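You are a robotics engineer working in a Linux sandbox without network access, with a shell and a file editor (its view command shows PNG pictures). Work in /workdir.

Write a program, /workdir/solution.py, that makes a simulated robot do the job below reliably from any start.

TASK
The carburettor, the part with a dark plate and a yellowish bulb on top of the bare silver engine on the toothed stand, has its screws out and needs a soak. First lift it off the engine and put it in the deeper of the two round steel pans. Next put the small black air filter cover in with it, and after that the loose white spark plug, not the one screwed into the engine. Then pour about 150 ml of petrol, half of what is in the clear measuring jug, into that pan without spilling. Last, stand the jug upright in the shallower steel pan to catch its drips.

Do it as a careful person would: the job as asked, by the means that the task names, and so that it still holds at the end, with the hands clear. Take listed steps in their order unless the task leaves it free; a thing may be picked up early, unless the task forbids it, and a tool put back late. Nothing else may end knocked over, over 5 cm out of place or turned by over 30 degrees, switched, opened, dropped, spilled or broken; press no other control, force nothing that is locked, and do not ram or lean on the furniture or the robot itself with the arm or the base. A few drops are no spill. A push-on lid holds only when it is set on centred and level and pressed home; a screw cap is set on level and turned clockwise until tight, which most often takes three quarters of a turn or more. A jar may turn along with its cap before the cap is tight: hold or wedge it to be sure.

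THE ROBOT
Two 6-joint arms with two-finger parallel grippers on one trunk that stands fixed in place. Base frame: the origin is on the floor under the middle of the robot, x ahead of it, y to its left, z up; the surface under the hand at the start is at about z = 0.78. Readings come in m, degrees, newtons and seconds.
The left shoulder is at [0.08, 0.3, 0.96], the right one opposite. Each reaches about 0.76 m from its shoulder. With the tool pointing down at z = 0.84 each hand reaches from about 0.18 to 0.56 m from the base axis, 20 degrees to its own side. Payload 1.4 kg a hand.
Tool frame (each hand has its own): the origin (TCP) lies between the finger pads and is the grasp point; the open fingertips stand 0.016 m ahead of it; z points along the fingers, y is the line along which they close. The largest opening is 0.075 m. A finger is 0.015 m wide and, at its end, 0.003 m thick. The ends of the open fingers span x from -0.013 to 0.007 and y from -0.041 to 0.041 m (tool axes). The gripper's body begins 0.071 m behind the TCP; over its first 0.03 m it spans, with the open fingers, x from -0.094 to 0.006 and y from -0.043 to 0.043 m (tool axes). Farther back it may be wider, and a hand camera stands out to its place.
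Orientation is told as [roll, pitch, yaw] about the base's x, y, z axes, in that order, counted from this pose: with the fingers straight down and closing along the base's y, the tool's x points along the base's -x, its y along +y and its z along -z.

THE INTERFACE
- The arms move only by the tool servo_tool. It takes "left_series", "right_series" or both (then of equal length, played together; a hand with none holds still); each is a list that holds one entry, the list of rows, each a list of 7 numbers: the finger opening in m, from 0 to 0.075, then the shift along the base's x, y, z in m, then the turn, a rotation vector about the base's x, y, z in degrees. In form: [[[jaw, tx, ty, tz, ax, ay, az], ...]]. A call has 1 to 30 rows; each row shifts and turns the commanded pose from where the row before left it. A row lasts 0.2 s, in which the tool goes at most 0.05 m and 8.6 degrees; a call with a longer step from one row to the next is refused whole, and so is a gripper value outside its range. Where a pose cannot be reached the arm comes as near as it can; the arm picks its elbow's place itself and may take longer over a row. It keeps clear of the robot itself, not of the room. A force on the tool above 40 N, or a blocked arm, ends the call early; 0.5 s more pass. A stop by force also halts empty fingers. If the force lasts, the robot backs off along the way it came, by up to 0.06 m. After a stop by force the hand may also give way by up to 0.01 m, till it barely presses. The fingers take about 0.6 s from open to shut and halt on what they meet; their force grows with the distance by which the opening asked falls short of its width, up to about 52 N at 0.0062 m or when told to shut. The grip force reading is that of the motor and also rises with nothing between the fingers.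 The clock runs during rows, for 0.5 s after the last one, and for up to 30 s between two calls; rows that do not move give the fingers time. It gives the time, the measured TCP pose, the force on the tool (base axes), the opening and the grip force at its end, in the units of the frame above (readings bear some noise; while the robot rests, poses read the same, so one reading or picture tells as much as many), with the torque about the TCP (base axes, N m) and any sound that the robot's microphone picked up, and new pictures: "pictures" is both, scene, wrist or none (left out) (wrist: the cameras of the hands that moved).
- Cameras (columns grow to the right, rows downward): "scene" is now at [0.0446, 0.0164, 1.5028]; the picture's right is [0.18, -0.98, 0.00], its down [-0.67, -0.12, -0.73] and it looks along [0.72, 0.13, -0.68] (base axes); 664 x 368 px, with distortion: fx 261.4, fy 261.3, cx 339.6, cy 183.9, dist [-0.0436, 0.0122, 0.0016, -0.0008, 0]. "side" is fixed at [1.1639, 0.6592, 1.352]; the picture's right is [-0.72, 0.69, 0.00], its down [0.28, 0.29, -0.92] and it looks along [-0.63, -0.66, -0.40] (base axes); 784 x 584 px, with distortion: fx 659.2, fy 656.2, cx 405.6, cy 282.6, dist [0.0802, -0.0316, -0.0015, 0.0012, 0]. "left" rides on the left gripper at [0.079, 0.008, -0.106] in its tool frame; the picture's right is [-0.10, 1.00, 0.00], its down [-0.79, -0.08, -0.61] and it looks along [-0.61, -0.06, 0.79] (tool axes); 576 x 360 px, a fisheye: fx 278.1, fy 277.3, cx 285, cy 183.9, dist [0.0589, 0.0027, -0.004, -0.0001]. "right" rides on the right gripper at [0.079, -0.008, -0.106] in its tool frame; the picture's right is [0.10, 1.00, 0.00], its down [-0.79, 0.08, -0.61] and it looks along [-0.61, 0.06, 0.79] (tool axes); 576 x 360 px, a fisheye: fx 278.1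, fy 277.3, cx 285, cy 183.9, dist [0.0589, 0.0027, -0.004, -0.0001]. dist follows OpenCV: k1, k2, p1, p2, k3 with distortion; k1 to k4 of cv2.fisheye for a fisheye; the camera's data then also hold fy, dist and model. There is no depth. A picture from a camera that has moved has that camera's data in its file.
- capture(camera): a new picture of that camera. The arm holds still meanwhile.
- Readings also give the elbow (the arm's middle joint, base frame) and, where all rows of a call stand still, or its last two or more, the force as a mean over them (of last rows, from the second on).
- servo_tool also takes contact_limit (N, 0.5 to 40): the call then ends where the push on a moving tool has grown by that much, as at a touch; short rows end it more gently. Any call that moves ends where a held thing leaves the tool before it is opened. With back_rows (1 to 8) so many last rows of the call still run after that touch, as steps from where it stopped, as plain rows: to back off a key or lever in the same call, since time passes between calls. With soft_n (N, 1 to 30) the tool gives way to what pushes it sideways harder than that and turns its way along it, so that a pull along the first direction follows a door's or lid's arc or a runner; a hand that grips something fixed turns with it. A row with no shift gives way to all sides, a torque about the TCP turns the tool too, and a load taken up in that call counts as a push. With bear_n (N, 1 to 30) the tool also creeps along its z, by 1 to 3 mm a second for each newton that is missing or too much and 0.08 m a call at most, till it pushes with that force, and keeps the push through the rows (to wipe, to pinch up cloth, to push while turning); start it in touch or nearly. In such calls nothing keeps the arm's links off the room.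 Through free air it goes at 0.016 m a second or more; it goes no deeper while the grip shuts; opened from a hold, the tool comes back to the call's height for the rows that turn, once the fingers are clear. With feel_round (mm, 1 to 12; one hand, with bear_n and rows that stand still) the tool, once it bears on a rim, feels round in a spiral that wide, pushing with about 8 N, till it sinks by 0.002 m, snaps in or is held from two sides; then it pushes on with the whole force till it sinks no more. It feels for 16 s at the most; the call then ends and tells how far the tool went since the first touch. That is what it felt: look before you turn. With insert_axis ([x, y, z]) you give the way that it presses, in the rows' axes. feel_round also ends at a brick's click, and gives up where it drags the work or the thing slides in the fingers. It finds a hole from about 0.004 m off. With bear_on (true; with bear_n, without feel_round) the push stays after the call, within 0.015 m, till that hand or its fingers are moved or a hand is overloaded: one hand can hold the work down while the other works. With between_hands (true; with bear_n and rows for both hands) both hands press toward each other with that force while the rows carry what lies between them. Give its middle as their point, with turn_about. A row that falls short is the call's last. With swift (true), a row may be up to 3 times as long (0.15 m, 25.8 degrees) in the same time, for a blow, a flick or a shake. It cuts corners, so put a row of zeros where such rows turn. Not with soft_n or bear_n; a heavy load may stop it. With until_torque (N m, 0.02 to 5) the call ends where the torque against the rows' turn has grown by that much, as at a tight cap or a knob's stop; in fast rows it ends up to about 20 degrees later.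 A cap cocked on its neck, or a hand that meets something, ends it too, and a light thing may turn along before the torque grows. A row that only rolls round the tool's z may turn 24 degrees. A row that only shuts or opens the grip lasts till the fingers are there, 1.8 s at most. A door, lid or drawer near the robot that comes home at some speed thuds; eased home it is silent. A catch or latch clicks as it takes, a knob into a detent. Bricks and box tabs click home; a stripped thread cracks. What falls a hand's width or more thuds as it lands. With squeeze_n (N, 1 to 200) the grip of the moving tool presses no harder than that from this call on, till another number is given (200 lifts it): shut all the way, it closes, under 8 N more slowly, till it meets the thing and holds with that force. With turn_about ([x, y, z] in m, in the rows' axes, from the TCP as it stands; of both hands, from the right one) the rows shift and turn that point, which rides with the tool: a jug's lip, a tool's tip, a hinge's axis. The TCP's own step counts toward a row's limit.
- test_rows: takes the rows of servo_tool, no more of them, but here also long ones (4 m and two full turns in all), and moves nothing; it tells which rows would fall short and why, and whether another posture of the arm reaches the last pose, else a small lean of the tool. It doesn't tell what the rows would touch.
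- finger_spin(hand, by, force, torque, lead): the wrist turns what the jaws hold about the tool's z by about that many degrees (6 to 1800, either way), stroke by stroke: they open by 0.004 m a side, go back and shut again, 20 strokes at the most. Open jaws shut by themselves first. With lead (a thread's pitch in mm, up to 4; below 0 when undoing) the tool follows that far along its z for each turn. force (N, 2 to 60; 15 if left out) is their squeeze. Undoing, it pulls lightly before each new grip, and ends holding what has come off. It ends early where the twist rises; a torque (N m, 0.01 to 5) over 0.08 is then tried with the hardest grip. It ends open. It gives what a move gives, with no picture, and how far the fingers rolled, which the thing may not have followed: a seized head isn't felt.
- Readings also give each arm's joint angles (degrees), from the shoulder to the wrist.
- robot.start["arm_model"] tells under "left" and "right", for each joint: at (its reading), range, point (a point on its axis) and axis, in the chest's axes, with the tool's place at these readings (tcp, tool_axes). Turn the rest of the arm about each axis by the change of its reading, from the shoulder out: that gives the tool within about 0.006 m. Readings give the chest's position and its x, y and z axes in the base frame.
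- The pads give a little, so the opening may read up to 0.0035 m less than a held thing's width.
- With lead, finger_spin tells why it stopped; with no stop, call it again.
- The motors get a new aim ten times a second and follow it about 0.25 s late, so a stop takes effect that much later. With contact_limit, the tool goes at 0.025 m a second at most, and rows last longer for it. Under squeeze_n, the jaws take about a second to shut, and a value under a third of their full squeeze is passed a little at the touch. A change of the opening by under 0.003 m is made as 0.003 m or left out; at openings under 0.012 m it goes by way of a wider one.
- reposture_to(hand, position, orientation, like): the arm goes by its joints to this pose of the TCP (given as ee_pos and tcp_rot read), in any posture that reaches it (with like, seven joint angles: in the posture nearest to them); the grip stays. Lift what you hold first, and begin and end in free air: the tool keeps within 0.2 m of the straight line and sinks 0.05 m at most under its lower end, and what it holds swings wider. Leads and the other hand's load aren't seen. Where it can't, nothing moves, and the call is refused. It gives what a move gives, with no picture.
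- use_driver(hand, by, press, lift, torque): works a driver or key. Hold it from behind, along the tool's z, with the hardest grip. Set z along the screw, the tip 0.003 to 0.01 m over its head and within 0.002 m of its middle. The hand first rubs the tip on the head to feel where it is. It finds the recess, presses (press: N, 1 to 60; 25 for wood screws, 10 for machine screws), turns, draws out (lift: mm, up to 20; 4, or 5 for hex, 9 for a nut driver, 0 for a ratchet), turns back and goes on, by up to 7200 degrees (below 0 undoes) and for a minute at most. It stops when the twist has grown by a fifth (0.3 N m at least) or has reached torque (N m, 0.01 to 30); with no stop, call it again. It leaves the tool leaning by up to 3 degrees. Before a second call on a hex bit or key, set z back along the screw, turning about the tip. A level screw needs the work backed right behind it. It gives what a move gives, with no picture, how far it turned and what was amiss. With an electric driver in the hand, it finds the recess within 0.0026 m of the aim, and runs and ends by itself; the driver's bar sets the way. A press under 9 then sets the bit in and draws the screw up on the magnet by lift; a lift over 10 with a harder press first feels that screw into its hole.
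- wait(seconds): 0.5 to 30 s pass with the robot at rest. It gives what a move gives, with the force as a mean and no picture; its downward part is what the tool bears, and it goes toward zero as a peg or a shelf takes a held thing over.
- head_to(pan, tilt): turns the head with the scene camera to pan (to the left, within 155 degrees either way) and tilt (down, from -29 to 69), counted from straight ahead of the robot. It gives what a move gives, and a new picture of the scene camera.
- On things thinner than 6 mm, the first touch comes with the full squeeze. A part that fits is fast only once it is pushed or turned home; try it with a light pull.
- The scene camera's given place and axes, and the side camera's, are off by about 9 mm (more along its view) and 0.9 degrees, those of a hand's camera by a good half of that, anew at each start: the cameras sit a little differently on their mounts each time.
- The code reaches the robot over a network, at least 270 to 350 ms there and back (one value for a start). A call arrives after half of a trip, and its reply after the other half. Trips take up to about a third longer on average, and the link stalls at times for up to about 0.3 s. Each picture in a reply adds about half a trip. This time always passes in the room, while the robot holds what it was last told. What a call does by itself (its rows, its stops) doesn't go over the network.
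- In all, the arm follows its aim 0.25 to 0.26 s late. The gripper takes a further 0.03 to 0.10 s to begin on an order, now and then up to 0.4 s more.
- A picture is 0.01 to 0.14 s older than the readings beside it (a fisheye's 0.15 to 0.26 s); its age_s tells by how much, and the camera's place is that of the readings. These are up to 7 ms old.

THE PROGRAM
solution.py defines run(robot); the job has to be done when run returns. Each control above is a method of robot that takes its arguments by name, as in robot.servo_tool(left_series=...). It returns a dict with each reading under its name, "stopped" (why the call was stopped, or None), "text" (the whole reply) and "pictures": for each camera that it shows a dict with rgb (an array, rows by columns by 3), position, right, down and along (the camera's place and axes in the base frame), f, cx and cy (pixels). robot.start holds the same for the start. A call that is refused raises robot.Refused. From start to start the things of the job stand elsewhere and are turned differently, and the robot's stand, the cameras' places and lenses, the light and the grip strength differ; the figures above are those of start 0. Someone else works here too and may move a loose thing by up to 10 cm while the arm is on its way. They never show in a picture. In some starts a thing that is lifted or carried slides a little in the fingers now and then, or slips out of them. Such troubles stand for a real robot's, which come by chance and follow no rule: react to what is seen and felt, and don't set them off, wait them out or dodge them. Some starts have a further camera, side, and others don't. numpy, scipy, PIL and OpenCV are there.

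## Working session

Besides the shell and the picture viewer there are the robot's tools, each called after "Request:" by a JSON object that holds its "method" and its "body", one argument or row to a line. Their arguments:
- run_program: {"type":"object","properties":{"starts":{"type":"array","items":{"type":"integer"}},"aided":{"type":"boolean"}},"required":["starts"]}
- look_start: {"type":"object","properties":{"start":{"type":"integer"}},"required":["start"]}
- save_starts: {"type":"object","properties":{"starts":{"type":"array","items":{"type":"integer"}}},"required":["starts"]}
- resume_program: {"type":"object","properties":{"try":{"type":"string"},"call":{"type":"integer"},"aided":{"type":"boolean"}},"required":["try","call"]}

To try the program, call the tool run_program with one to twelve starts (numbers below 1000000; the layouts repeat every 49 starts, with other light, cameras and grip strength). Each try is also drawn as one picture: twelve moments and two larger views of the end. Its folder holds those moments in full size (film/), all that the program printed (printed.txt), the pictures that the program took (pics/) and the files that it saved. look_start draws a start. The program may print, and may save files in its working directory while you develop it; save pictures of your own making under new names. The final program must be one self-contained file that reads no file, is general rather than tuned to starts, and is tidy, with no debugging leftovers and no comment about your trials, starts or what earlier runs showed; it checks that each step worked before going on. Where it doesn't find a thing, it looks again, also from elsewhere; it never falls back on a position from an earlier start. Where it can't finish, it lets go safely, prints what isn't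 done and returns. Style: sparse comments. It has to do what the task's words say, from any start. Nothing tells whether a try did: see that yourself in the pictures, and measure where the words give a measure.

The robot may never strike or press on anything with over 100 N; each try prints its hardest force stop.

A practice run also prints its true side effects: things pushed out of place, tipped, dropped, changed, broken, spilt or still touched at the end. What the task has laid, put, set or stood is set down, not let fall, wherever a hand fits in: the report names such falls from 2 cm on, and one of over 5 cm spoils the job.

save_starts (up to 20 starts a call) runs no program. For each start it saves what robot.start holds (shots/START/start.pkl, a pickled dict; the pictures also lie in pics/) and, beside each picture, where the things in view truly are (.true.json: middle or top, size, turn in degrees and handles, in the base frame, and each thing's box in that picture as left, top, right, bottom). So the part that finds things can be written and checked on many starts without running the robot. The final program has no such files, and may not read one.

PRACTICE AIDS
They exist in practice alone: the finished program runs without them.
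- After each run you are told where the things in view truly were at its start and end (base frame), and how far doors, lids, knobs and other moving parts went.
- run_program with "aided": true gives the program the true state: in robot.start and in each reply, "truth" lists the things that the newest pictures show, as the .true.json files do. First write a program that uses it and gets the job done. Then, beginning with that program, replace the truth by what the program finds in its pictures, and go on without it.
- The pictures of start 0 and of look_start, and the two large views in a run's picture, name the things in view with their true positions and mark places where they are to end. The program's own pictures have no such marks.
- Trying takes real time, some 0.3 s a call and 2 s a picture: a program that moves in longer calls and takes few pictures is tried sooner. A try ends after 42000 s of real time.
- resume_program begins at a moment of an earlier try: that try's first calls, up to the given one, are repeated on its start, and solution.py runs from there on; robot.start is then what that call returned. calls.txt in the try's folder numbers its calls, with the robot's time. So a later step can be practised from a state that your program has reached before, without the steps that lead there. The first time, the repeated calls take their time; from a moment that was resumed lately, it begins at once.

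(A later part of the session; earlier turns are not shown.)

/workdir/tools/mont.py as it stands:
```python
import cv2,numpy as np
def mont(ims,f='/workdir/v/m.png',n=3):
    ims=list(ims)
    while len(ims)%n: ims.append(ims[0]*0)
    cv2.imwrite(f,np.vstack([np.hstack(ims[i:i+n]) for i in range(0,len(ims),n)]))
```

```bash
cd /workdir; cat src/h_job.py
```

```text
from g_scene import *
POUR_ML = 150.0
# At this tilt the jug holds 150 ml; each degree more or less changes that by so much.
HALF_TILT, ML_PER_DEGREE = 69.1, 15.5
LIP_OUT = 0.053
# The pads lie along the handle's bar, which slopes outwards a little.
HANDLE = pose(rot(Y * math.radians(2.6)) @ tool_axes(90, 66), (0.0945, 0.005, 0.078))
# bearing, distance and height of the tool from the arm's foot; its azimuth, lean and roll
SURVEY = [(25, 0.42, 0.99, 0, 8, 0), (35, 0.47, 0.985, 10, 8, 70), (20, 0.50, 1.03, 0, 28, -10),
          (30, 0.38, 1.0, -25, 12, -70), (45, 0.44, 0.985, -15, 0, 30), (22, 0.40, 1.02, 25, 18, 40),
          (28, 0.42, 0.985, -10, 20, -45), (15, 0.36, 0.99, 0, 35, 0)]


def required(result, reason):
    if result is None:
        raise Trouble(reason)
    return result


class Worker:
    """Moving about, looking for things and picking them up."""

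    def __init__(self, robot):
        self.rig = Rig(robot)
        self.cal, self.scene = self.rig.cal, Scene(self.rig)
        self.overview = None

    def reach(self, arm, T, margin=0.025):
        arm.own = np.zeros(6)
        for margin in (margin, margin, 0.012, 0.006):
            path = self.scene.route(arm, self.cal.joints_for(arm.side, T), margin)
            if path is not None and arm.play(path):
                return True
        return False

    def go(self, arm, T, margin=0.025):
        if arm.holds("jug"):
            self.carry(arm, T)
        elif not self.reach(arm, T, margin):
            raise Trouble("no free way for the arm")

    def carry(self, arm, T):
        """Takes the jug to a pose without tipping it, no higher than it must go."""
        arm.own = np.zeros(6)
        here, options = self.cal.true_tool(arm.side, arm.chain.within(arm.q)), []
        for rise, aside in itertools.product(np.arange(0, 0.15, 0.02), square(0.06, 0.06)):
            z = max(here[2, 3], T[2, 3]) + rise
            A, B = (pose(P[:3, :3], np.r_[P[:2, 3], z]) for P in (here, T))
            stops = [here, A, shifted(blend(A, B, 0.5), aside), B, T]
            poses = [blend(P, Q, s) for P, Q in (stops[1:3], stops[2:4]) for s in np.linspace(0, 1, 9)]
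            options.append((100 * rise + 50 * np.linalg.norm(aside), poses, stops))
        stops = required(self.scene.choose(arm, options, touch=("bench",), room=0.5, least=0.008), "no way for the jug")
        arm.follow(np.vstack([line(A, B) for A, B in zip(stops, stops[1:])]))

    def withdraw(self, arm, far=0.06, rises=(0, 0.25, 0.5, 0.75, 1)):
        """Draws the hand back, or up, by the way that leaves it most room."""
        here = arm.tool
        paths = [line(here, shifted(here, far * unit(rise * UP - (1 - rise) * here[:3, 2]))) for rise in rises]
        gaps = [self.scene.clearance(arm, self.cal.joints_for(arm.side, path)) for path in paths]
        k = np.argmax([np.minimum(g, 0.004).sum() for g in gaps])
        if gaps[k][0] > -1:
            arm.follow(paths[k][gaps[k] > -1], 0.008)

    @staticmethod
    def parked(arm):
        if arm.load:
            return shifted(arm.load.origin, UP * 0.035)
        out = np.sign(arm.foot[1])
        return pose(tool_axes(60 * out, 17), np.r_[arm.foot[:2], 1.03] + heading(60 * out) * 0.25)

    def park(self, but=None):
        for arm in self.rig.arms:
            if arm is not but and gap(arm.tool, self.parked(arm))[0] > 0.05:
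                self.go(arm, self.parked(arm))

    def clear_the_view(self):
        for arm in self.rig.arms:
            start = arm.read
            raised = [pose(rot(-Y * lean) @ start[:3, :3], np.r_[start[:2, 3] - (0.015, 0), max(start[2, 3], 1.01)])
                      for lean in np.radians(np.arange(0, 40, 2))]
            q = arm.chain.solve(np.array(raised))
            q = q[np.argmax(arm.chain.room(q) > 3)]
            arm.play(np.vstack([np.linspace(arm.q, q, 6)[1:], np.linspace(q, arm.chain.solve(self.parked(arm)), 14)]))

    def survey(self):
        """Calibrates the cameras and arms from above everything but the engine."""
        scene, cal = self.scene, self.cal
        cal.overview = scene.look(*AHEAD)
        scene.note("carb", required(next(iter(scene.guesses("carb", cal.overview)), None), "no engine in sight"))
        scene.things["clutter"] = (np.eye(4), [("box", (0.2, -1, 0), (1.5, 1, BENCH + 0.135))])
        for arm in self.rig.arms:
            out = np.sign(arm.foot[1])
            for swing, far, z, turn, lean, roll in SURVEY:
                options = [(0.3 * aside + 0.2 * more, [T], T) for aside in (0, 12, 25, 40) for more in (0, 7, 14)
                           for way in [out * (swing - 25 + aside)]
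                           for T in [pose(tool_axes(way + out * turn, lean + more, out * roll),
                                          np.r_[arm.foot[:2], z] + heading(way) * far)]
                           if scene.distance(T[:3, 3], ("clutter",)) > 0.12]
                T = scene.choose(arm, options, least=0.035)
                if T is not None:
                    self.go(arm, T, 0.04)
                    cal.shots[arm.side].append(arm.shoot())
            self.go(arm, self.parked(arm), 0.04)
        if min(cal.solve().values()) < 3:
            raise Trouble("the hands' pictures do not match the head's")
        scene.find_edge(cal.overview)
        for name in KINDS:
            for guess in scene.guesses(name, cal.overview)[:1]:
                scene.note(name, guess)
        del scene.things["clutter"]

    def look_at(self, arm, point, far, sides=(-35, 0, 35)):
        """Pictures of a place from several sides."""
        shots = []
        for side in sides:
            options = [(0.2 * abs(lean - 12) + 60 * more + 0.3 * abs(side - turn), [T], T)
                       for lean in range(-4, 62, 8) for more in (0, 0.04, 0.08, 0.14) for turn in {side, side / 2}
                       for T in [aimed(point, far + more, bearing(point - arm.foot) + turn, lean)]]
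            T = self.scene.choose(arm, options, least=0.025)
            if T is not None and self.reach(arm, T):
                shots.append(arm.shoot())
        if shots:
            self.cal.learn(shots)
        return shots

    def arms_by_reach(self, point):
        return sorted(self.rig.arms, key=lambda arm: np.linalg.norm(point - arm.foot))

    def inspect(self, name, guess, arm):
        """The score and pose of a thing, from close pictures of the place where it may be."""
        shape = KINDS[name].shape
        for _ in range(2):
            point, shots = apply(guess, shape.middle), []
            if not any(other.load for other in self.rig.arms):
                looker = arm or self.arms_by_reach(point)[0]
                self.park(but=looker)
                shots = self.look_at(looker, point, 0.21 + 0.8 * shape.radius)
            score, guess = self.scene.identify(name, shots, self.overview, guess)
            if score < 0.4 * KINDS[name].sure or np.linalg.norm(apply(guess, shape.middle) - point) < 0.05:
                break
        return score, guess

    def seek(self, name, arm=None):
        """Searches the head's pictures for a thing and checks the likeliest places from close by."""
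        scene, sure = self.scene, KINDS[name].sure
        found = []
        for head, count, enough in ((AHEAD, 1, 1), (AHEAD, 3, LIKELY), ((20, 48), 3, LIKELY), ((-20, 48), 3, LIKELY)):
            self.park()
            self.overview = scene.look(*head)
            for guess in scene.guesses(name, self.overview)[:count]:
                found.append(self.inspect(name, guess, arm))
                if found[-1][0] > sure:
                    break
            score, T = best_of(found)
            if score > enough * sure:
                scene.note(name, T)
                return True
        return False

    def find(self, name, arm=None):
        if not self.seek(name, arm):
            raise Trouble(f"the {KINDS[name].label} is nowhere to be seen")

    def take(self, arm, name, grasp, width, opening, stops=(0.09, 0.045), lift=0.05):
        """Closes in on a thing, looking again on the way, grips it and lifts it. The grasp is in the thing's axes."""
        scene, kind = self.scene, KINDS[name]
        self.park(but=arm)
        arm.grip(opening)
        self.go(arm, back(scene.where(name) @ grasp, stops[0]), 0.02)
        for far in stops:
            T = back(scene.where(name) @ grasp, far)
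            arm.slide(T)
            arm.settle(T)
            if scene.track(name, arm.sight(), scene.look()):
                raise Trouble(f"the {kind.label} has been moved")
        if name in PARTS:
            scene.before[name] = self.overview
        self.close_on(arm, scene.where(name) @ grasp, width)
        H = inv(arm.tool) @ scene.where(name)
        H[1, 3] -= apply(H, grasp[:3, 3])[1]
        arm.load = Load(name, kind.shape.skin(kind.shape.radius / 4), H, arm.tool)
        scene.things[name] = (scene.where(name), [])
        arm.slide(shifted(arm.tool, UP * lift), 0.008)

    def close_on(self, arm, T, width):
        """Shuts the fingers at a pose. Where their tips catch on something wider, they take hold farther back."""
        opening = arm.jaw
        for retreat in (0, 0.004, 0.008):
            if retreat:
                arm.grip(opening)
            arm.slide(back(T, 0.028), 0.006)
            arm.settle(back(T, 0.028), 0.008)
            if arm.arrive(back(T, retreat), 0.006) > 0.007:
                raise Trouble("the fingers have met something on their way")
            arm.grip(0)
            self.rig.call("wait", seconds=0.6)
            if arm.width < width + 0.005:
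                break
        if arm.empty or abs(arm.width - width) > 0.014:
            raise Trouble("the fingers have no proper hold")

    def check_hold(self, arm, shots):
        """Updates the held thing's pose. Tells whether it has slid. The fingers hide too much of the plug."""
        shape, old, H = KINDS[arm.load.name].shape, arm.held, arm.load.pose
        if shape is JUG:
            H = in_hand(shape, shots, H, roll=0)
            H = pose(rot(Z * (HANDLE[2, 1] - H[1, 2]) / H[0, 2])) @ H
        elif shape is not PLUG:
            H = in_hand(shape, shots, H)
        arm.load = arm.load._replace(pose=H)
        return np.linalg.norm(arm.held - old, axis=1).mean() > 0.005

    def lower_into(self, arm, pan, plan, hover, short=0.012):
        """Takes the held thing over a pan, checks that neither has shifted, and lowers it. Tells whether it is down."""
        scene = self.scene
        if pan in scene.lost:
            self.find(pan)
        for turn in range(5):
            P = plan(arm) @ arm.load.pose
            offset = P[:3, 3] - scene.where(pan)[:3, 3]
            above = shifted(P, UP * hover) @ inv(arm.load.pose)
            self.go(arm, above)
            head = scene.look()
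            if scene.hidden(pan, head):
                self.park()
                head = scene.look()
                self.go(arm, above)
            arm.settle(above)
            shot = arm.sight()
            slid = self.check_hold(arm, [shot])
            if not (scene.track(pan, shot, head) or slid and turn < 3):
                break
        else:
            raise Trouble("the pan keeps shifting")
        T = pose(P[:3, :3], scene.where(pan)[:3, 3] + offset) @ inv(arm.load.pose)
        arm.slide(shifted(T, UP * hover), 0.008)
        arm.slide(shifted(T, UP * hover / 2), 0.008)
        arm.settle(shifted(T, UP * hover / 2), 0.008)
        if arm.arrive(T, 0.004) > short:
            arm.slide(shifted(arm.tool, UP * hover), 0.008)
            return False
        return True

    def release(self, arm, opening):
        self.scene.note(arm.load.name, arm.tool @ arm.load.pose)
        arm.grip(opening)

    def recover(self):
        """Opens hands that have lost their load, and backs the hands away from what they are near."""
        scene = self.scene
        self.rig.call("wait", seconds=1.5)
        for arm in self.rig.arms:
            if arm.load and arm.empty:
                scene.note(arm.load.name, scene.lowered(arm.tool @ arm.load.pose, arm.load.points))
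                arm.load = None
            if not arm.load and arm.jaw == 0:
                arm.grip(arm.width + 0.016)
            if arm.holds("jug"):
                self.right_the_jug(arm)
            elif gap(arm.tool, self.parked(arm))[0] > 0.05:
                self.withdraw(arm)

    def right_the_jug(self, arm):
        """Turns the jug upright about its middle, clear of what is under it."""
        P = arm.tool @ arm.load.pose
        turn = np.cross(P[:3, 2], UP) / np.sinc(math.acos(min(P[2, 2], 1)) / np.pi)
        poses = moved(P, apply(P, JUG.middle), np.outer(np.linspace(0, 1, 16), np.r_[turn, 0, 0, 0]))
        for Q in poses:
            lowest = self.scene.lowered(shifted(Q, UP * 0.08), JUG.skin(0.008), 0.02, ("engine", "trunk"))
            Q[2, 3] = max(Q[2, 3], lowest[2, 3])
        arm.follow(poses @ inv(arm.load.pose))


class Job(Worker):
    """The steps of the task. Each can be begun again after trouble."""

    def __init__(self, robot):
        super().__init__(robot)
        self.full = self.left_over = self.steepest = None
        self.laid = set()

    def pinch_for(self, arm, name):
        """A grasp of a part as it lies, and its pinch; it leans as the arm will have to over the deep pan."""
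        scene, kind = self.scene, KINDS[name]
        P, tin = scene.where(name), scene.where("tin")[:3, 3]
        leans = np.arange(40 if name == "carb" else 30, 56, 5)
        q = self.cal.joints_for(arm.side, [pose(tool_axes(bearing(tin - arm.foot), a), tin + UP * 0.06) for a in leans])
        wanted = leans[np.minimum(arm.chain.room(q), 20 if name == "carb" else 30).argmax()]
        tips = oblong(-0.002, -kind.opening / 2, 0.007, kind.opening / 2, 0.016)
        floor = scene.ground(name, P)[2] + 0.0045
        options = []
        for pinch, sign, roll, yaw in itertools.product(kind.pinches, (1, -1), (0, -5, 5, -10, 10),
                                                        (0, -10, 10, -20, 20, -32, 32, -45, 45)):
            axes = facing(sign * P[:3, :3] @ pinch.axis)
            axes = rot_z(yaw) @ rot(axes[:, 0] * math.radians(roll)) @ axes[:, [1, 2, 0]]
            pitched = axes @ turns(Y, np.radians(range(0, 360, 5)))
            contacts = apply(P, pinch.point + np.outer((-0.5, 0.5), pinch.axis) * pinch.width)
            for R in pitched[pitched[:, 2, 2] < -0.55]:
                T = pose(R, apply(P, pinch.point) - R @ (0.002, 0, 0.003))
                rise = max(0, floor - apply(T, tips)[:, 2].min())
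                T = shifted(T, UP * rise)
                if rise < 0.012 and apply(inv(T), contacts)[:, 2].max() < 0.0135:
                    extra = math.degrees(math.atan2(-R[2, 0], -R[2, 2])) - wanted
                    total = (pinch.cost + 200 * rise + (0.8 if name == "carb" or extra < -8 else 0.25) * abs(extra)
                             + (2 if name == "cover" else 0.5) * abs(roll) + 10 * abs(R[2, 1])
< truncated lines 306-326 >
...3])
                 for k, rest in enumerate(kind.rests) for yaw in range(0, 360, 10 if name == "carb" else 20)
                 for x, y in itertools.product(tips if k in (0, len(kind.rests) - 1) else [0], repeat=2)]
        q = self.cal.joints_for(arm.side, [pose(M @ H[:3, :3].T, tin + UP * 0.05) for _, M in tries])
        options = []
        for (tip, M), room in zip(tries, arm.chain.room(q)):
            R = M @ H[:3, :3].T
            if room < 3 or R[2, 2] > -0.5:
                continue
            heights = resting_heights(tops, points @ R.T, spots) + 0.002
            costs = 1000 * (heights - BENCH) + astray
            if name == "carb":
                costs += tip + 30 * (M[2, 2] < 0.8) + 0.15 * abs(wrap(bearing(M[:, 1]) + 80))
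            elif name == "cover":
                costs += 0.6 * tip + 10 * abs(M[:, 0] @ carb[:3, 1])
            for k in np.argsort(costs)[:2]:
                T = pose(R, np.r_[tin[:2] + spots[k], heights[k]] - R @ centre)
                options.append((costs[k], [T, shifted(T, UP * 0.07)], T))
        return required(scene.choose(arm, options, self.slack(arm), touch=("bench", "tin") + PARTS),
                        "no way to reach into the deep pan")

    @staticmethod
    def slack(arm):
        return min(JAW, 1.15 * arm.width + 0.004)

    def pick(self, name):
        """Picks a part up and gives the arm, or None if it may stay where it lies in the deep pan."""
        scene, kind = self.scene, KINDS[name]
        if name in scene.before:
            self.find("tin", self.rig.left)
        seen = self.seek(name)
        inside = name in scene.before and scene.in_tin(name)
        if not seen and not inside:
            raise Trouble(f"the {kind.label} is nowhere to be seen")
        choice = next(((arm, *way) for arm in self.arms_by_reach(scene.middle(name))
                       if seen and (way := self.pinch_for(arm, name))), None)
        if inside:
            # What has tumbled into the pan gets one try at being laid down properly.
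            if choice is None or name in self.laid:
                return None
            self.laid.add(name)
        arm, grasp, pinch = required(choice, f"no way to grip the {kind.label}")
        self.take(arm, name, grasp, pinch.width, kind.opening)
        # The pads turn the part square to themselves.
        axis = arm.load.pose[:3, :3] @ pinch.axis
        arm.load = arm.load._replace(pose=pose(rot(np.cross(axis, Y) * np.sign(axis[1]))) @ arm.load.pose)
        self.check_hold(arm, [arm.shoot()])
        return arm

    def transfer(self, name):
        arm = next((arm for arm in self.rig.arms if arm.load), None) or self.pick(name)
        if arm is None:
            return
        if not any(self.lower_into(arm, "tin", self.berth, 0.07, short) for short in (0.012, 0.03)):
            raise Trouble("something is in the way over the deep pan")
        self.release(arm, self.slack(arm))
        self.laid.add(name)
        self.withdraw(arm, 0.07, rises=[1])
        if not self.lies_in_tin(arm, name):
            raise Trouble(f"the {KINDS[name].label} has not stayed in the deep pan")

    def lies_in_tin(self, arm, name):
        """Looks how a part has come to rest. Down in its gap, little shows of the plug."""
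        scene, kind = self.scene, KINDS[name]
        shots = self.look_at(arm, scene.middle(name), 0.22, (-25, 25))
        views = shots or [scene.look()]
        score, T = fit(kind.shape, views, scene.where(name), 0.008, 15, blocked=scene.hiding(name), floor=BENCH)
        if name == "plug" and score > 0.3 * kind.sure:
            return True
        if score < 0.9 * kind.sure:
            better, toppled = scene.identify(name, shots, scene.look(), scene.where(name))
            score, T = max(score + 0.02, better), toppled if better > score + 0.35 * kind.sure else T
        if score > LIKELY * kind.sure:
            scene.note(name, T)
        else:
            self.seek(name)
        return scene.in_tin(name)

    def handle_room(self, arm, P):
        """Degrees of joint room for taking a jug at this pose by its handle, or 0."""
        T = P @ HANDLE
        q = self.cal.joints_for(arm.side, [T, back(T, 0.08), shifted(T, UP * 0.08)])
        room = arm.chain.room(q).min()
        return room if room > 8 and self.scene.clearance(arm, q, 0.03, ("jug",)).min() > 0.01 else 0

    def turn_jug(self, arm):
        """Takes the jug by its rim and turns it, just off the bench, so that its handle comes within reach."""
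        P, angles = self.scene.where("jug"), np.arange(-240, 241, 10)
        for shift in sorted(square(0.1, 0.05), key=np.linalg.norm):
            rooms = np.array([self.handle_room(arm, shifted(P, shift) @ pose(rot_z(a))) for a in angles])
            rooms = ndimage.minimum_filter1d(rooms, 3)
            if rooms.any() and P[0, 3] + shift[0] > min(self.scene.edge + 0.05, P[0, 3] - 0.001):
                break
        else:
            raise Trouble("the jug's handle is out of reach")
        options = []
        for angle, room in zip(angles, rooms):
            path = np.array([shifted(P, share * shift + UP * 0.016) @ pose(rot_z(share * angle))
                             for share in np.linspace(0, 1, 10)])
            cost = np.abs(angles[rooms > 0] - angle).min() + 0.03 * abs(angle) - 0.3 * min(room, 30)
            for at, sign, flip, lean in itertools.product((50, 70, 90, 110, 130), (1, -1), (90, -90), (0, 10, 20, 30)):
                grasp = pose(rot(heading(sign * at + 90) * math.radians(5)) @ tool_axes(sign * at + flip, lean),
                             heading(sign * at) * 0.058 + UP * 0.137)
                poses = path @ grasp
                options.append((cost + 0.1 * lean, [back(poses[0], 0.06), *poses, back(poses[-1], 0.06)],
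                                (grasp, inv(poses[0]) @ poses)))
        grasp, moves = required(self.scene.choose(arm, options, 0.036, touch=("jug",)), "no way to turn the jug")
        self.take(arm, "jug", grasp, 0.005, 0.036, stops=(0.07, 0.045), lift=0.018)
        path = shifted(arm.load.origin, UP * 0.016) @ moves
        arm.follow(np.vstack([line(A, B) for A, B in zip(path, path[1:])]))
        arm.settle(path[-1], 0.01)
        self.set_down(arm, shifted(path[-1], -UP * 0.016))

    def set_down(self, arm, T):
        arm.arrive(T, 0.004)
        self.release(arm, arm.width + 0.018)
        self.withdraw(arm)

    def hold_jug(self):
        """Makes sure that the right hand has the jug by its handle."""
        arm = self.rig.right
        if arm.load and gap(inv(arm.load.pose), HANDLE)[0] > 0.05:
            self.put_back(arm)
        for _ in range(4):
            if arm.load:
                return arm
            self.find("jug", arm)
            if self.handle_room(arm, self.scene.where("jug")):
                self.take(arm, "jug", HANDLE, 0.0095, 0.03, stops=(0.08, 0.045), lift=0.035)
                self.check_hold(arm, [arm.shoot()])
            else:
                self.turn_jug(arm)
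        raise Trouble("the jug's handle does not come within reach")

    def tilted(self, azimuth, tilts):
        """Poses of the jug with its lip towards the deep pan, as low as the pan and what is in it allow."""
        skin, tin = JUG.skin(0.008), self.scene.where("tin")[:3, 3]
        poses = []
        for tilt in tilts:
            R, early = rot_z(azimuth + 180) @ rot(-Y * math.radians(tilt)), max(0, 1 - tilt / 45)
            P = pose(R, tin + UP * 0.22 - heading(azimuth) * (LIP_OUT + 0.035 * early) - R @ SPOUT)
            poses.append(self.scene.lowered(P, skin, 0.012 + 0.008 * early, ("engine", "trunk")))
        return np.array(poses)

    def pouring_side(self, arm):
        """The way to pour so that the petrol falls into a gap and not onto the parts."""
        tops = ndimage.gaussian_filter(self.scene.relief(self.scene.where("tin")[:3, 3], 0.06), 4)
        options = []
        for azimuth in range(60, 181, 10):
            i, j = np.round((0.06 - heading(azimuth)[:2] * (LIP_OUT - 0.01)) / CELL).astype(int)
            options.append((0.05 * abs(azimuth - 120) + 500 * (tops[i, j] - BENCH),
                            self.tilted(azimuth, (0, 20, 40, 60, 78)) @ inv(arm.load.pose), azimuth))
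        return required(self.scene.choose(arm, options, touch=("bench", "tin") + PARTS), "no way to pour")

    def gauge(self, arm, azimuth, tilts, expected):
        """Reads the volume in the jug from its surface at a few tilts; a faint or surprising reading is repeated."""
        readings = []
        for series in (tilts, np.array(tilts[::-1]) - 4):
            shots = []
            for tilt in series:
                self.tilt_to(arm, azimuth, tilt)
                self.rig.call("wait", seconds=0.8)
                shots.append(arm.shoot())
            self.check_hold(arm, shots)
            readings.append(petrol_in(shots, arm.load.pose, expected))
            if readings[-1][0] > 0.22 and abs(readings[-1][1] - expected) < 20:
                break
        score, volume = best_of(readings)
        if score < 0.18:
            print("The petrol's level is too faint to read; going by the jug's tilt.")
            return expected
        return volume

    @staticmethod
    def tilt_of(arm):
        P = arm.tool @ arm.load.pose
        return math.degrees(math.atan2(P[2, 0], P[2, 2]))

    def tilt_to(self, arm, azimuth, tilt, step=0.012, turn=3.0):
        start = self.tilt_of(arm)
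        poses = self.tilted(azimuth, np.linspace(start, tilt, int(abs(tilt - start) / 3) + 2)[1:]) @ inv(arm.load.pose)
        arm.follow(poses, step, turn)
        return poses[-1]

    def pour(self):
        scene = self.scene
        if not self.rig.right.load:
            self.find("dish", self.rig.right)
            self.find("tin", self.rig.right)
        elif "tin" in scene.lost:
            self.find("tin")
        arm = self.hold_jug()
        azimuth = self.pouring_side(arm)
        self.go(arm, self.tilted(azimuth, [0])[0] @ inv(arm.load.pose))
        if scene.track("tin", arm.shoot(), scene.look()):
            raise Trouble("the deep pan has been moved")
        volume = self.gauge(arm, azimuth, (22, 30, 38, 46), 2 * POUR_ML if self.steepest is None else POUR_ML)
        self.full = self.full or volume
        wanted = self.full - (POUR_ML + self.full / 2) / 2
        for _ in range(4):
            if volume < wanted + 14:
                break
            self.steepest = (HALF_TILT + (POUR_ML - wanted) / ML_PER_DEGREE if self.steepest is None
                             else self.steepest + min(0.9 * (volume - wanted) / ML_PER_DEGREE, 3))
            arm.settle(self.tilt_to(arm, azimuth, 50))
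            shot = arm.shoot()
            if scene.track("tin", shot, scene.look()):
                raise Trouble("the deep pan has been moved")
            self.check_hold(arm, [shot])
            arm.settle(self.tilt_to(arm, azimuth, 53 + max(0, 300 - volume) / 16), 0.012)
            self.tilt_to(arm, azimuth, self.steepest - 2, 0.002, 0.3)
            self.tilt_to(arm, azimuth, self.steepest, 0.001, 0.25)
            self.rig.call("wait", seconds=2.5)
            volume = self.gauge(arm, azimuth, (48, 40, 32, 24), wanted)
        self.tilt_to(arm, azimuth, 0)
        self.left_over = volume
        if volume > wanted + 25:
            raise Trouble("too little has come out")

    def dish_pose(self, arm):
        """The tool's pose that stands the jug in the shallow pan. To reach a far pan, the jug leans a little."""
        dish, H = self.scene.where("dish")[:3, 3], arm.load.pose
        outward = pose(rot_z(bearing(dish - arm.foot)), dish)
        spots = (0, 0), (-0.006, 0), (-0.012, 0), (-0.009, 0.009), (-0.009, -0.009)
        options = []
        for yaw, lean, spot in itertools.product(range(-180, 1, 5), np.radians((0, 4, 8, 12, 15, 18)), spots):
            T = outward @ pose(rot(-Y * lean) @ rot_z(yaw), (*spot, 0.015 + 0.047 * math.sin(lean))) @ inv(H)
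            cost = 40 * lean + 100 * lean ** 2 + 600 * np.hypot(*spot) + 0.04 * abs(yaw + 80)
            options.append((cost, [T, shifted(T, UP * 0.045), back(T, 0.04)], T))
        return required(self.scene.choose(arm, options, touch=("bench", "dish"), room=1),
                        "the shallow pan is out of reach")

    def jug_in_dish(self, arm):
        scene = self.scene
        dish = scene.where("dish")
        shots = self.look_at(arm, apply(dish, UP * 0.07), 0.3, (-20, 20))
        self.park()
        views = shots + [scene.look(*AHEAD)]
        score, P = fit(JUG, views, scene.where("jug"), 0.008, (8, 8, 10), blocked=scene.hiding("jug"))
        scene.note("jug", P)
        return score > 0.5 * KINDS["jug"].sure and np.hypot(*(P - dish)[:2, 3]) < 0.03 and P[2, 2] > 0.985

    def stand_jug(self):
        arm = self.rig.right
        if not arm.load:
            self.find("jug", arm)
            if not self.handle_room(arm, self.scene.where("jug")) and self.jug_in_dish(arm):
                return
        self.hold_jug()
        if not self.lower_into(arm, "dish", self.dish_pose, 0.045):
            raise Trouble("something is in the way over the shallow pan")
        self.release(arm, 0.026)
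        P = self.scene.where("jug")
        self.scene.note("jug", pose(rot_z(bearing(P[:3, 0])), self.scene.ground("jug", P)))
        self.withdraw(arm, 0.045)
        if not self.jug_in_dish(arm):
            raise Trouble("the jug does not stand upright in the shallow pan")

    def put_back(self, arm):
        self.go(arm, self.parked(arm))
        self.set_down(arm, arm.load.origin)

    def attempt(self, step, tries):
        """Gives what went wrong last, or None."""
        reason = None
        for _ in range(tries):
            try:
                if reason:
                    self.recover()
                step()
                return None
            except Trouble as trouble:
                reason = str(trouble)
                print(f"Trouble: {reason}")
        return reason

    def finish(self):
        for arm in self.rig.arms:
            if arm.load:
                self.put_back(arm)
        self.park()


def run(robot):
    job = Job(robot)
    steps = [("raise the hands", job.clear_the_view, 2),
             ("look the bench over", job.survey, 2),
             ("find the deep pan", lambda: job.find("tin", job.rig.left), 2),
             *((f"put the {KINDS[name].label} in the deep pan", lambda name=name: job.transfer(name), 6)
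               for name in PARTS),
             ("pour the petrol", job.pour, 5),
             ("stand the jug in the shallow pan", job.stand_jug, 4)]
    for k, (_, step, tries) in enumerate(steps):
        reason = job.attempt(step, tries)
        if reason:
            print(f"Not done ({reason}): " + "; ".join(text for text, _, _ in steps[k:]))
            job.attempt(job.recover, 1)
            break
    else:
        print(f"Done; poured about {job.full - job.left_over:.0f} of {job.full:.0f} ml.")
    job.attempt(job.finish, 3)
```

```bash
cd /workdir
sed -n 300,330p src/h_job.py; head -5 runs/031_start403/calls.txt; ls runs/031_start403/pics | grep -v json | tr '\n' ' '
```

```text
                rise = max(0, floor - apply(T, tips)[:, 2].min())
                T = shifted(T, UP * rise)
                if rise < 0.012 and apply(inv(T), contacts)[:, 2].max() < 0.0135:
                    extra = math.degrees(math.atan2(-R[2, 0], -R[2, 2])) - wanted
                    total = (pinch.cost + 200 * rise + (0.8 if name == "carb" or extra < -8 else 0.25) * abs(extra)
                             + (2 if name == "cover" else 0.5) * abs(roll) + 10 * abs(R[2, 1])
                             + (0.04 * yaw ** 2 if name == "carb" else 0.4 * abs(yaw)))
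                    options.append((total, [back(T, d) for d in (0, 0.02, 0.05, 0.09)] + [shifted(T, UP * 0.05)],
                                    (inv(P) @ T, pinch)))
        return scene.choose(arm, options, kind.opening, touch=("bench",) + PARTS + ("engine",) * (name == "carb"))

    def berth(self, arm):
        """The tool's pose that sets the held part down low and steady in the deep pan."""
        scene, name, H = self.scene, arm.load.name, arm.load.pose
        kind, tin = KINDS[name], scene.where("tin")[:3, 3]
        spare = np.hypot(*np.mgrid[-3:4, -3:4]) < (1.6 if name == "plug" else 3.2)
        tops = ndimage.grey_dilation(scene.relief(tin, 0.14), footprint=spare)
        fingers = thinned(np.vstack([filled(part) for part in finger_outline(self.slack(arm))[:2]]), 0.006)
        centre = apply(H, (-0.006, 0.008, 0.02) if name == "carb" else kind.shape.middle)
        points = np.vstack([apply(H, kind.shape.skin(0.007)), fingers]) - centre
        carb = scene.where("carb")
        spots = square(0.063 if name == "plug" else 0.03, 0.003)[:, :2]
        aim = tin if name == "carb" else apply(carb, (0.006, -0.002 if carb[2, 2] > 0.9 else 0.012, 0.02))
        astray = 500 * np.linalg.norm(spots + tin[:2] - aim[:2], axis=1) * (name != "plug")
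        astray[np.linalg.norm(spots, axis=1) > 0.063] = 1000
        tips = (0, -8, 8, -18, 18) if name == "carb" else (0, -12, 12, -25, 25, -40, 40)
        tries = [(np.hypot(x, y), rot_z(yaw) @ rot(np.radians((x, y, 0))) @ rest[:3, :3])
                 for k, rest in enumerate(kind.rests) for yaw in range(0, 360, 10 if name == "carb" else 20)
                 for x, y in itertools.product(tips if k in (0, len(kind.rests) - 1) else [0], repeat=2)]
        q = self.cal.joints_for(arm.side, [pose(M @ H[:3, :3].T, tin + UP * 0.05) for _, M in tries])
        options = []
1 4.5 s servo_tool
2 9.1 s servo_tool
3 10.4 s head_to
4 18.2 s servo_tool
5 18.5 s capture
000_left.png 000_right.png 000_scene.png 000_side.png 004_scene.png 007_left.png 010_left.png 012_left.png 015_left.png 017_left.png 020_left.png 022_left.png 025_left.png 031_right.png 033_right.png 036_right.png 038_right.png 041_right.png 043_right.png 046_right.png 049_right.png 053_scene.png 059_left.png 061_left.png 063_left.png 069_scene.png 071_left.png 074_left.png 076_left.png 081_left.png 082_scene.png 085_left.png 086_scene.png 094_left.png 096_scene.png 100_left.png 111_left.png 114_left.png 119_scene.png 122_left.png 124_left.png 127_left.png 132_left.png 133_scene.png 137_left.png 138_scene.png 144_left.png 152_scene.png 157_left.png 168_left.png 170_left.png 171_scene.png 176_scene.png 179_left.png 181_left.png 183_left.png 189_left.png 190_scene.png 193_left.png 194_scene.png 200_left.png 206_scene.png 211_left.png 222_left.png 224_left.png 228_scene.png 231_right.png 233_right.png 235_right.png 239_scene.png 242_right.png 244_right.png 246_right.png 249_scene.png 253_right.png 255_right.png 260_scene.png 264_right.png 266_right.png 270_right.png 272_right.png 274_right.png 277_right.png 279_right.png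 281_right.png 285_scene.png 288_right.png 290_right.png 292_right.png 295_right.png 297_right.png 300_right.png 303_right.png 305_right.png 307_right.png 309_right.png 314_scene.png 317_right.png 319_right.png 321_right.png 324_right.png 326_right.png 328_right.png 332_right.png 337_scene.png 340_right.png 342_right.png 344_right.png 347_scene.png 350_right.png 352_right.png 354_right.png 357_scene.png 361_right.png 363_right.png 367_scene.png 371_right.png 373_right.png 376_right.png 378_right.png 380_right.png 384_right.png 386_right.png 388_right.png 391_scene.png 394_right.png 396_right.png 398_right.png 400_right.png 402_right.png 404_right.png 407_right.png 409_right.png 412_right.png 414_right.png 418_scene.png 421_right.png 423_right.png 425_right.png 428_right.png 430_right.png 432_right.png 435_right.png 437_right.png 439_right.png 445_scene.png 448_right.png 450_right.png 452_right.png 455_scene.png 458_right.png 460_right.png 462_right.png 465_scene.png 469_right.png 471_right.png 475_scene.png 479_right.png 481_right.png 484_right.png 486_right.png 488_right.png 491_right.png 493_right.png 495_right.png 499_scene.png 502_right.png 504_right.png 506_right.png 509_right.png 511_right.png 513_right.png 515_right.png 518_scene.png 521_right.png 523_right.png 525_right.png 527_right.png 529_right.png 531_right.png 533_right.png 538_scene.png 541_right.png 543_right.png 545_right.png 548_scene.png 551_right.png 553_right.png 555_right.png 558_scene.png 562_right.png 564_right.png 568_scene.png 572_right.png 574_right.png 577_right.png 579_right.png 581_right.png 584_right.png 586_right.png 588_right.png 591_scene.png 594_right.png 596_right.png 598_right.png 600_right.png 602_right.png 604_right.png 607_right.png 609_right.png 611_right.png 613_right.png 617_scene.png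 620_right.png 622_right.png 624_right.png 626_right.png 628_right.png 630_right.png 632_right.png 637_scene.png 640_right.png 642_right.png 644_right.png 647_scene.png 650_right.png 652_right.png 654_right.png 657_scene.png 661_right.png 663_right.png 667_scene.png 671_right.png 673_right.png 676_right.png 678_right.png 680_right.png 683_right.png 685_right.png 687_right.png 690_scene.png 693_right.png 695_right.png 697_right.png 700_right.png 702_right.png 704_right.png 707_right.png 709_right.png 711_right.png 713_right.png 717_scene.png 720_right.png 722_right.png 724_right.png 727_right.png 729_right.png 731_right.png 
```

View /workdir/runs/031_start403/film.png

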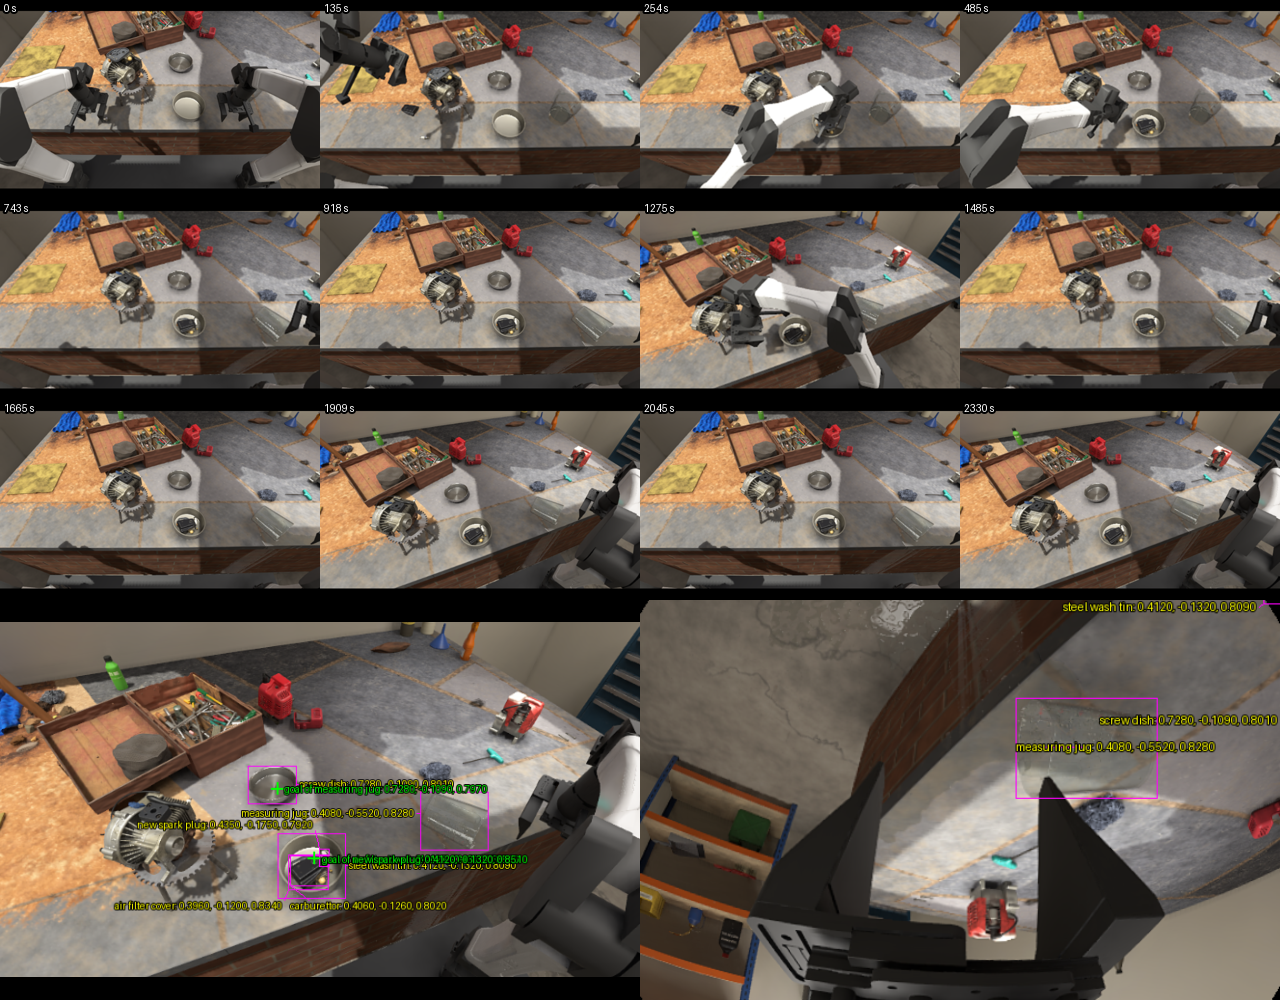

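```bash
cd /workdir; cat tools/pmont.py; sed -n 205,275p runs/031_start403/calls.txt | tr '\n' ';'; python tools/pmont.py runs/031_start403 scene 226 320; cp v/m.png v/m1.png; python tools/pmont.py runs/031_start403 right 226 283
```

```text
"""mont.py RUNDIR cam from to [step] -> v/m.png"""
import sys,glob,cv2,numpy as np,os
d,cam,a,b=sys.argv[1],sys.argv[2],int(sys.argv[3]),int(sys.argv[4]); st=int(sys.argv[5]) if len(sys.argv)>5 else 1
fs=[f for f in sorted(glob.glob(f'/workdir/runs/{d}/pics/*_{cam}.png')) if a<=int(os.path.basename(f)[:3])<=b][::st][:12]
ims=[]
for f in fs:
    im=cv2.imread(f); cv2.putText(im,os.path.basename(f)[:3],(5,20),0,0.7,(0,255,255),2); ims.append(im)
while len(ims)%3: ims.append(ims[0]*0)
cv2.imwrite('/workdir/v/m.png',np.vstack([np.hstack(ims[i:i+3]) for i in range(0,len(ims),3)])); print([os.path.basename(f)[:3] for f in fs])
205 581.2 s servo_tool;206 585.4 s servo_tool;207 586.7 s head_to;208 594.5 s servo_tool;209 598.4 s servo_tool;210 598.6 s capture;211 600.8 s servo_tool;212 601.1 s capture;213 603.3 s servo_tool;214 603.5 s capture;215 613.0 s servo_tool;216 615.8 s servo_tool;217 617.1 s head_to;218 627.5 s servo_tool;219 634.2 s servo_tool;220 636.9 s servo_tool;221 637.1 s capture;222 642.9 s servo_tool;223 643.2 s capture;224 653.5 s servo_tool;225 660.3 s servo_tool;226 664.3 s servo_tool;227 665.6 s head_to;228 676.0 s servo_tool;229 682.8 s servo_tool;230 685.4 s servo_tool;231 685.6 s capture;232 691.6 s servo_tool;233 691.9 s capture;234 701.9 s servo_tool;235 703.5 s servo_tool;236 703.8 s capture;237 706.7 s servo_tool;238 707.0 s capture;239 710.0 s servo_tool;240 710.3 s capture;241 721.6 s servo_tool;242 724.2 s servo_tool;243 724.5 s capture;244 727.5 s servo_tool;245 727.8 s capture;246 730.7 s servo_tool;247 731.0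 s capture;248 742.6 s servo_tool;249 745.0 s servo_tool;250 746.5 s head_to;251 756.4 s servo_tool;252 761.5 s servo_tool;253 761.7 s capture;254 764.7 s servo_tool;255 765.0 s capture;256 767.9 s servo_tool;257 768.2 s capture;258 779.7 s servo_tool;259 781.1 s servo_tool;260 781.4 s capture;261 784.3 s servo_tool;262 784.6 s capture;263 787.6 s servo_tool;264 787.9 s capture;265 799.8 s servo_tool;266 801.6 s servo_tool;267 801.9 s capture;268 805.3 s servo_tool;269 805.5 s capture;270 811.9 s servo_tool;271 812.2 s capture;272 816.1 s servo_tool;273 816.4 s capture;274 827.2 s servo_tool;275 834.1 s servo_tool;Traceback (most recent call last):
  File "/workdir/tools/pmont.py", line 9, in <module>
    cv2.imwrite('/workdir/v/m.png',np.vstack([np.hstack(ims[i:i+3]) for i in range(0,len(ims),3)])); print([os.path.basename(f)[:3] for f in fs])
                                   ~~~~~~~~~^^^^^^^^^^^^^^^^^^^^^^^^^^^^^^^^^^^^^^^^^^^^^^^^^^^^^^
    return _nx.concatenate(arrs, 0, dtype=dtype, casting=casting)
           ~~~~~~~~~~~~~~~^^^^^^^^^^^^^^^^^^^^^^^^^^^^^^^^^^^^^^^
ValueError: need at least one array to concatenate
Traceback (most recent call last):
  File "/workdir/tools/pmont.py", line 9, in <module>
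    cv2.imwrite('/workdir/v/m.png',np.vstack([np.hstack(ims[i:i+3]) for i in range(0,len(ims),3)])); print([os.path.basename(f)[:3] for f in fs])
                                   ~~~~~~~~~^^^^^^^^^^^^^^^^^^^^^^^^^^^^^^^^^^^^^^^^^^^^^^^^^^^^^^
ValueError: need at least one array to concatenate
```

View /workdir/v/m1.png

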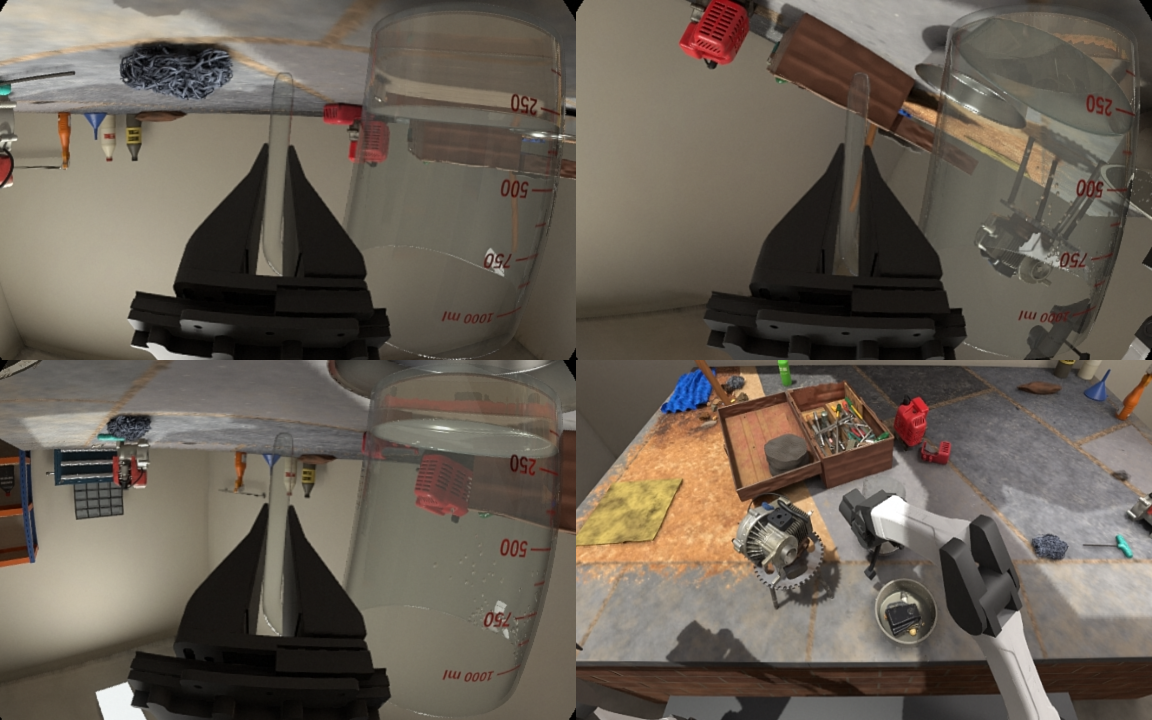

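View /workdir/v/m.png

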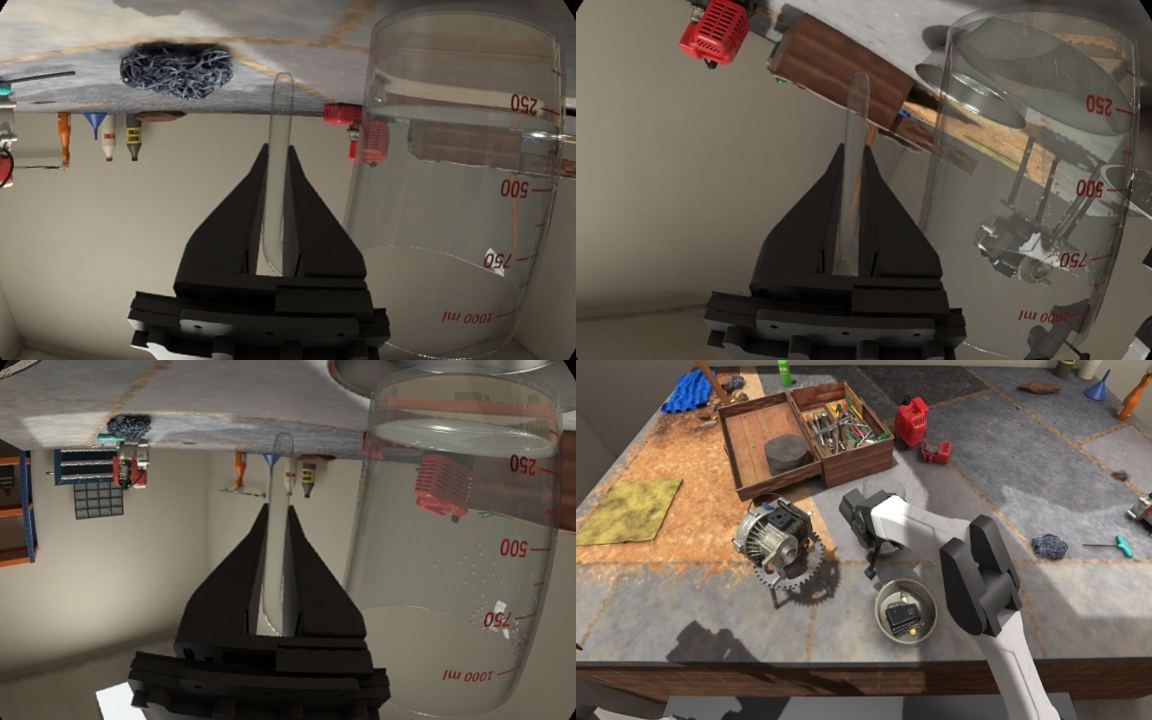

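```bash
cd /workdir; python tools/pmont.py 031_start403 scene 200 320; cp v/m.png v/m1.png; python tools/pmont.py 031_start403 right 242 283
```

```text
['206', '228', '239', '249', '260', '285', '314']
['242', '244', '246', '253', '255', '264', '266', '270', '272', '274', '277', '279']
```

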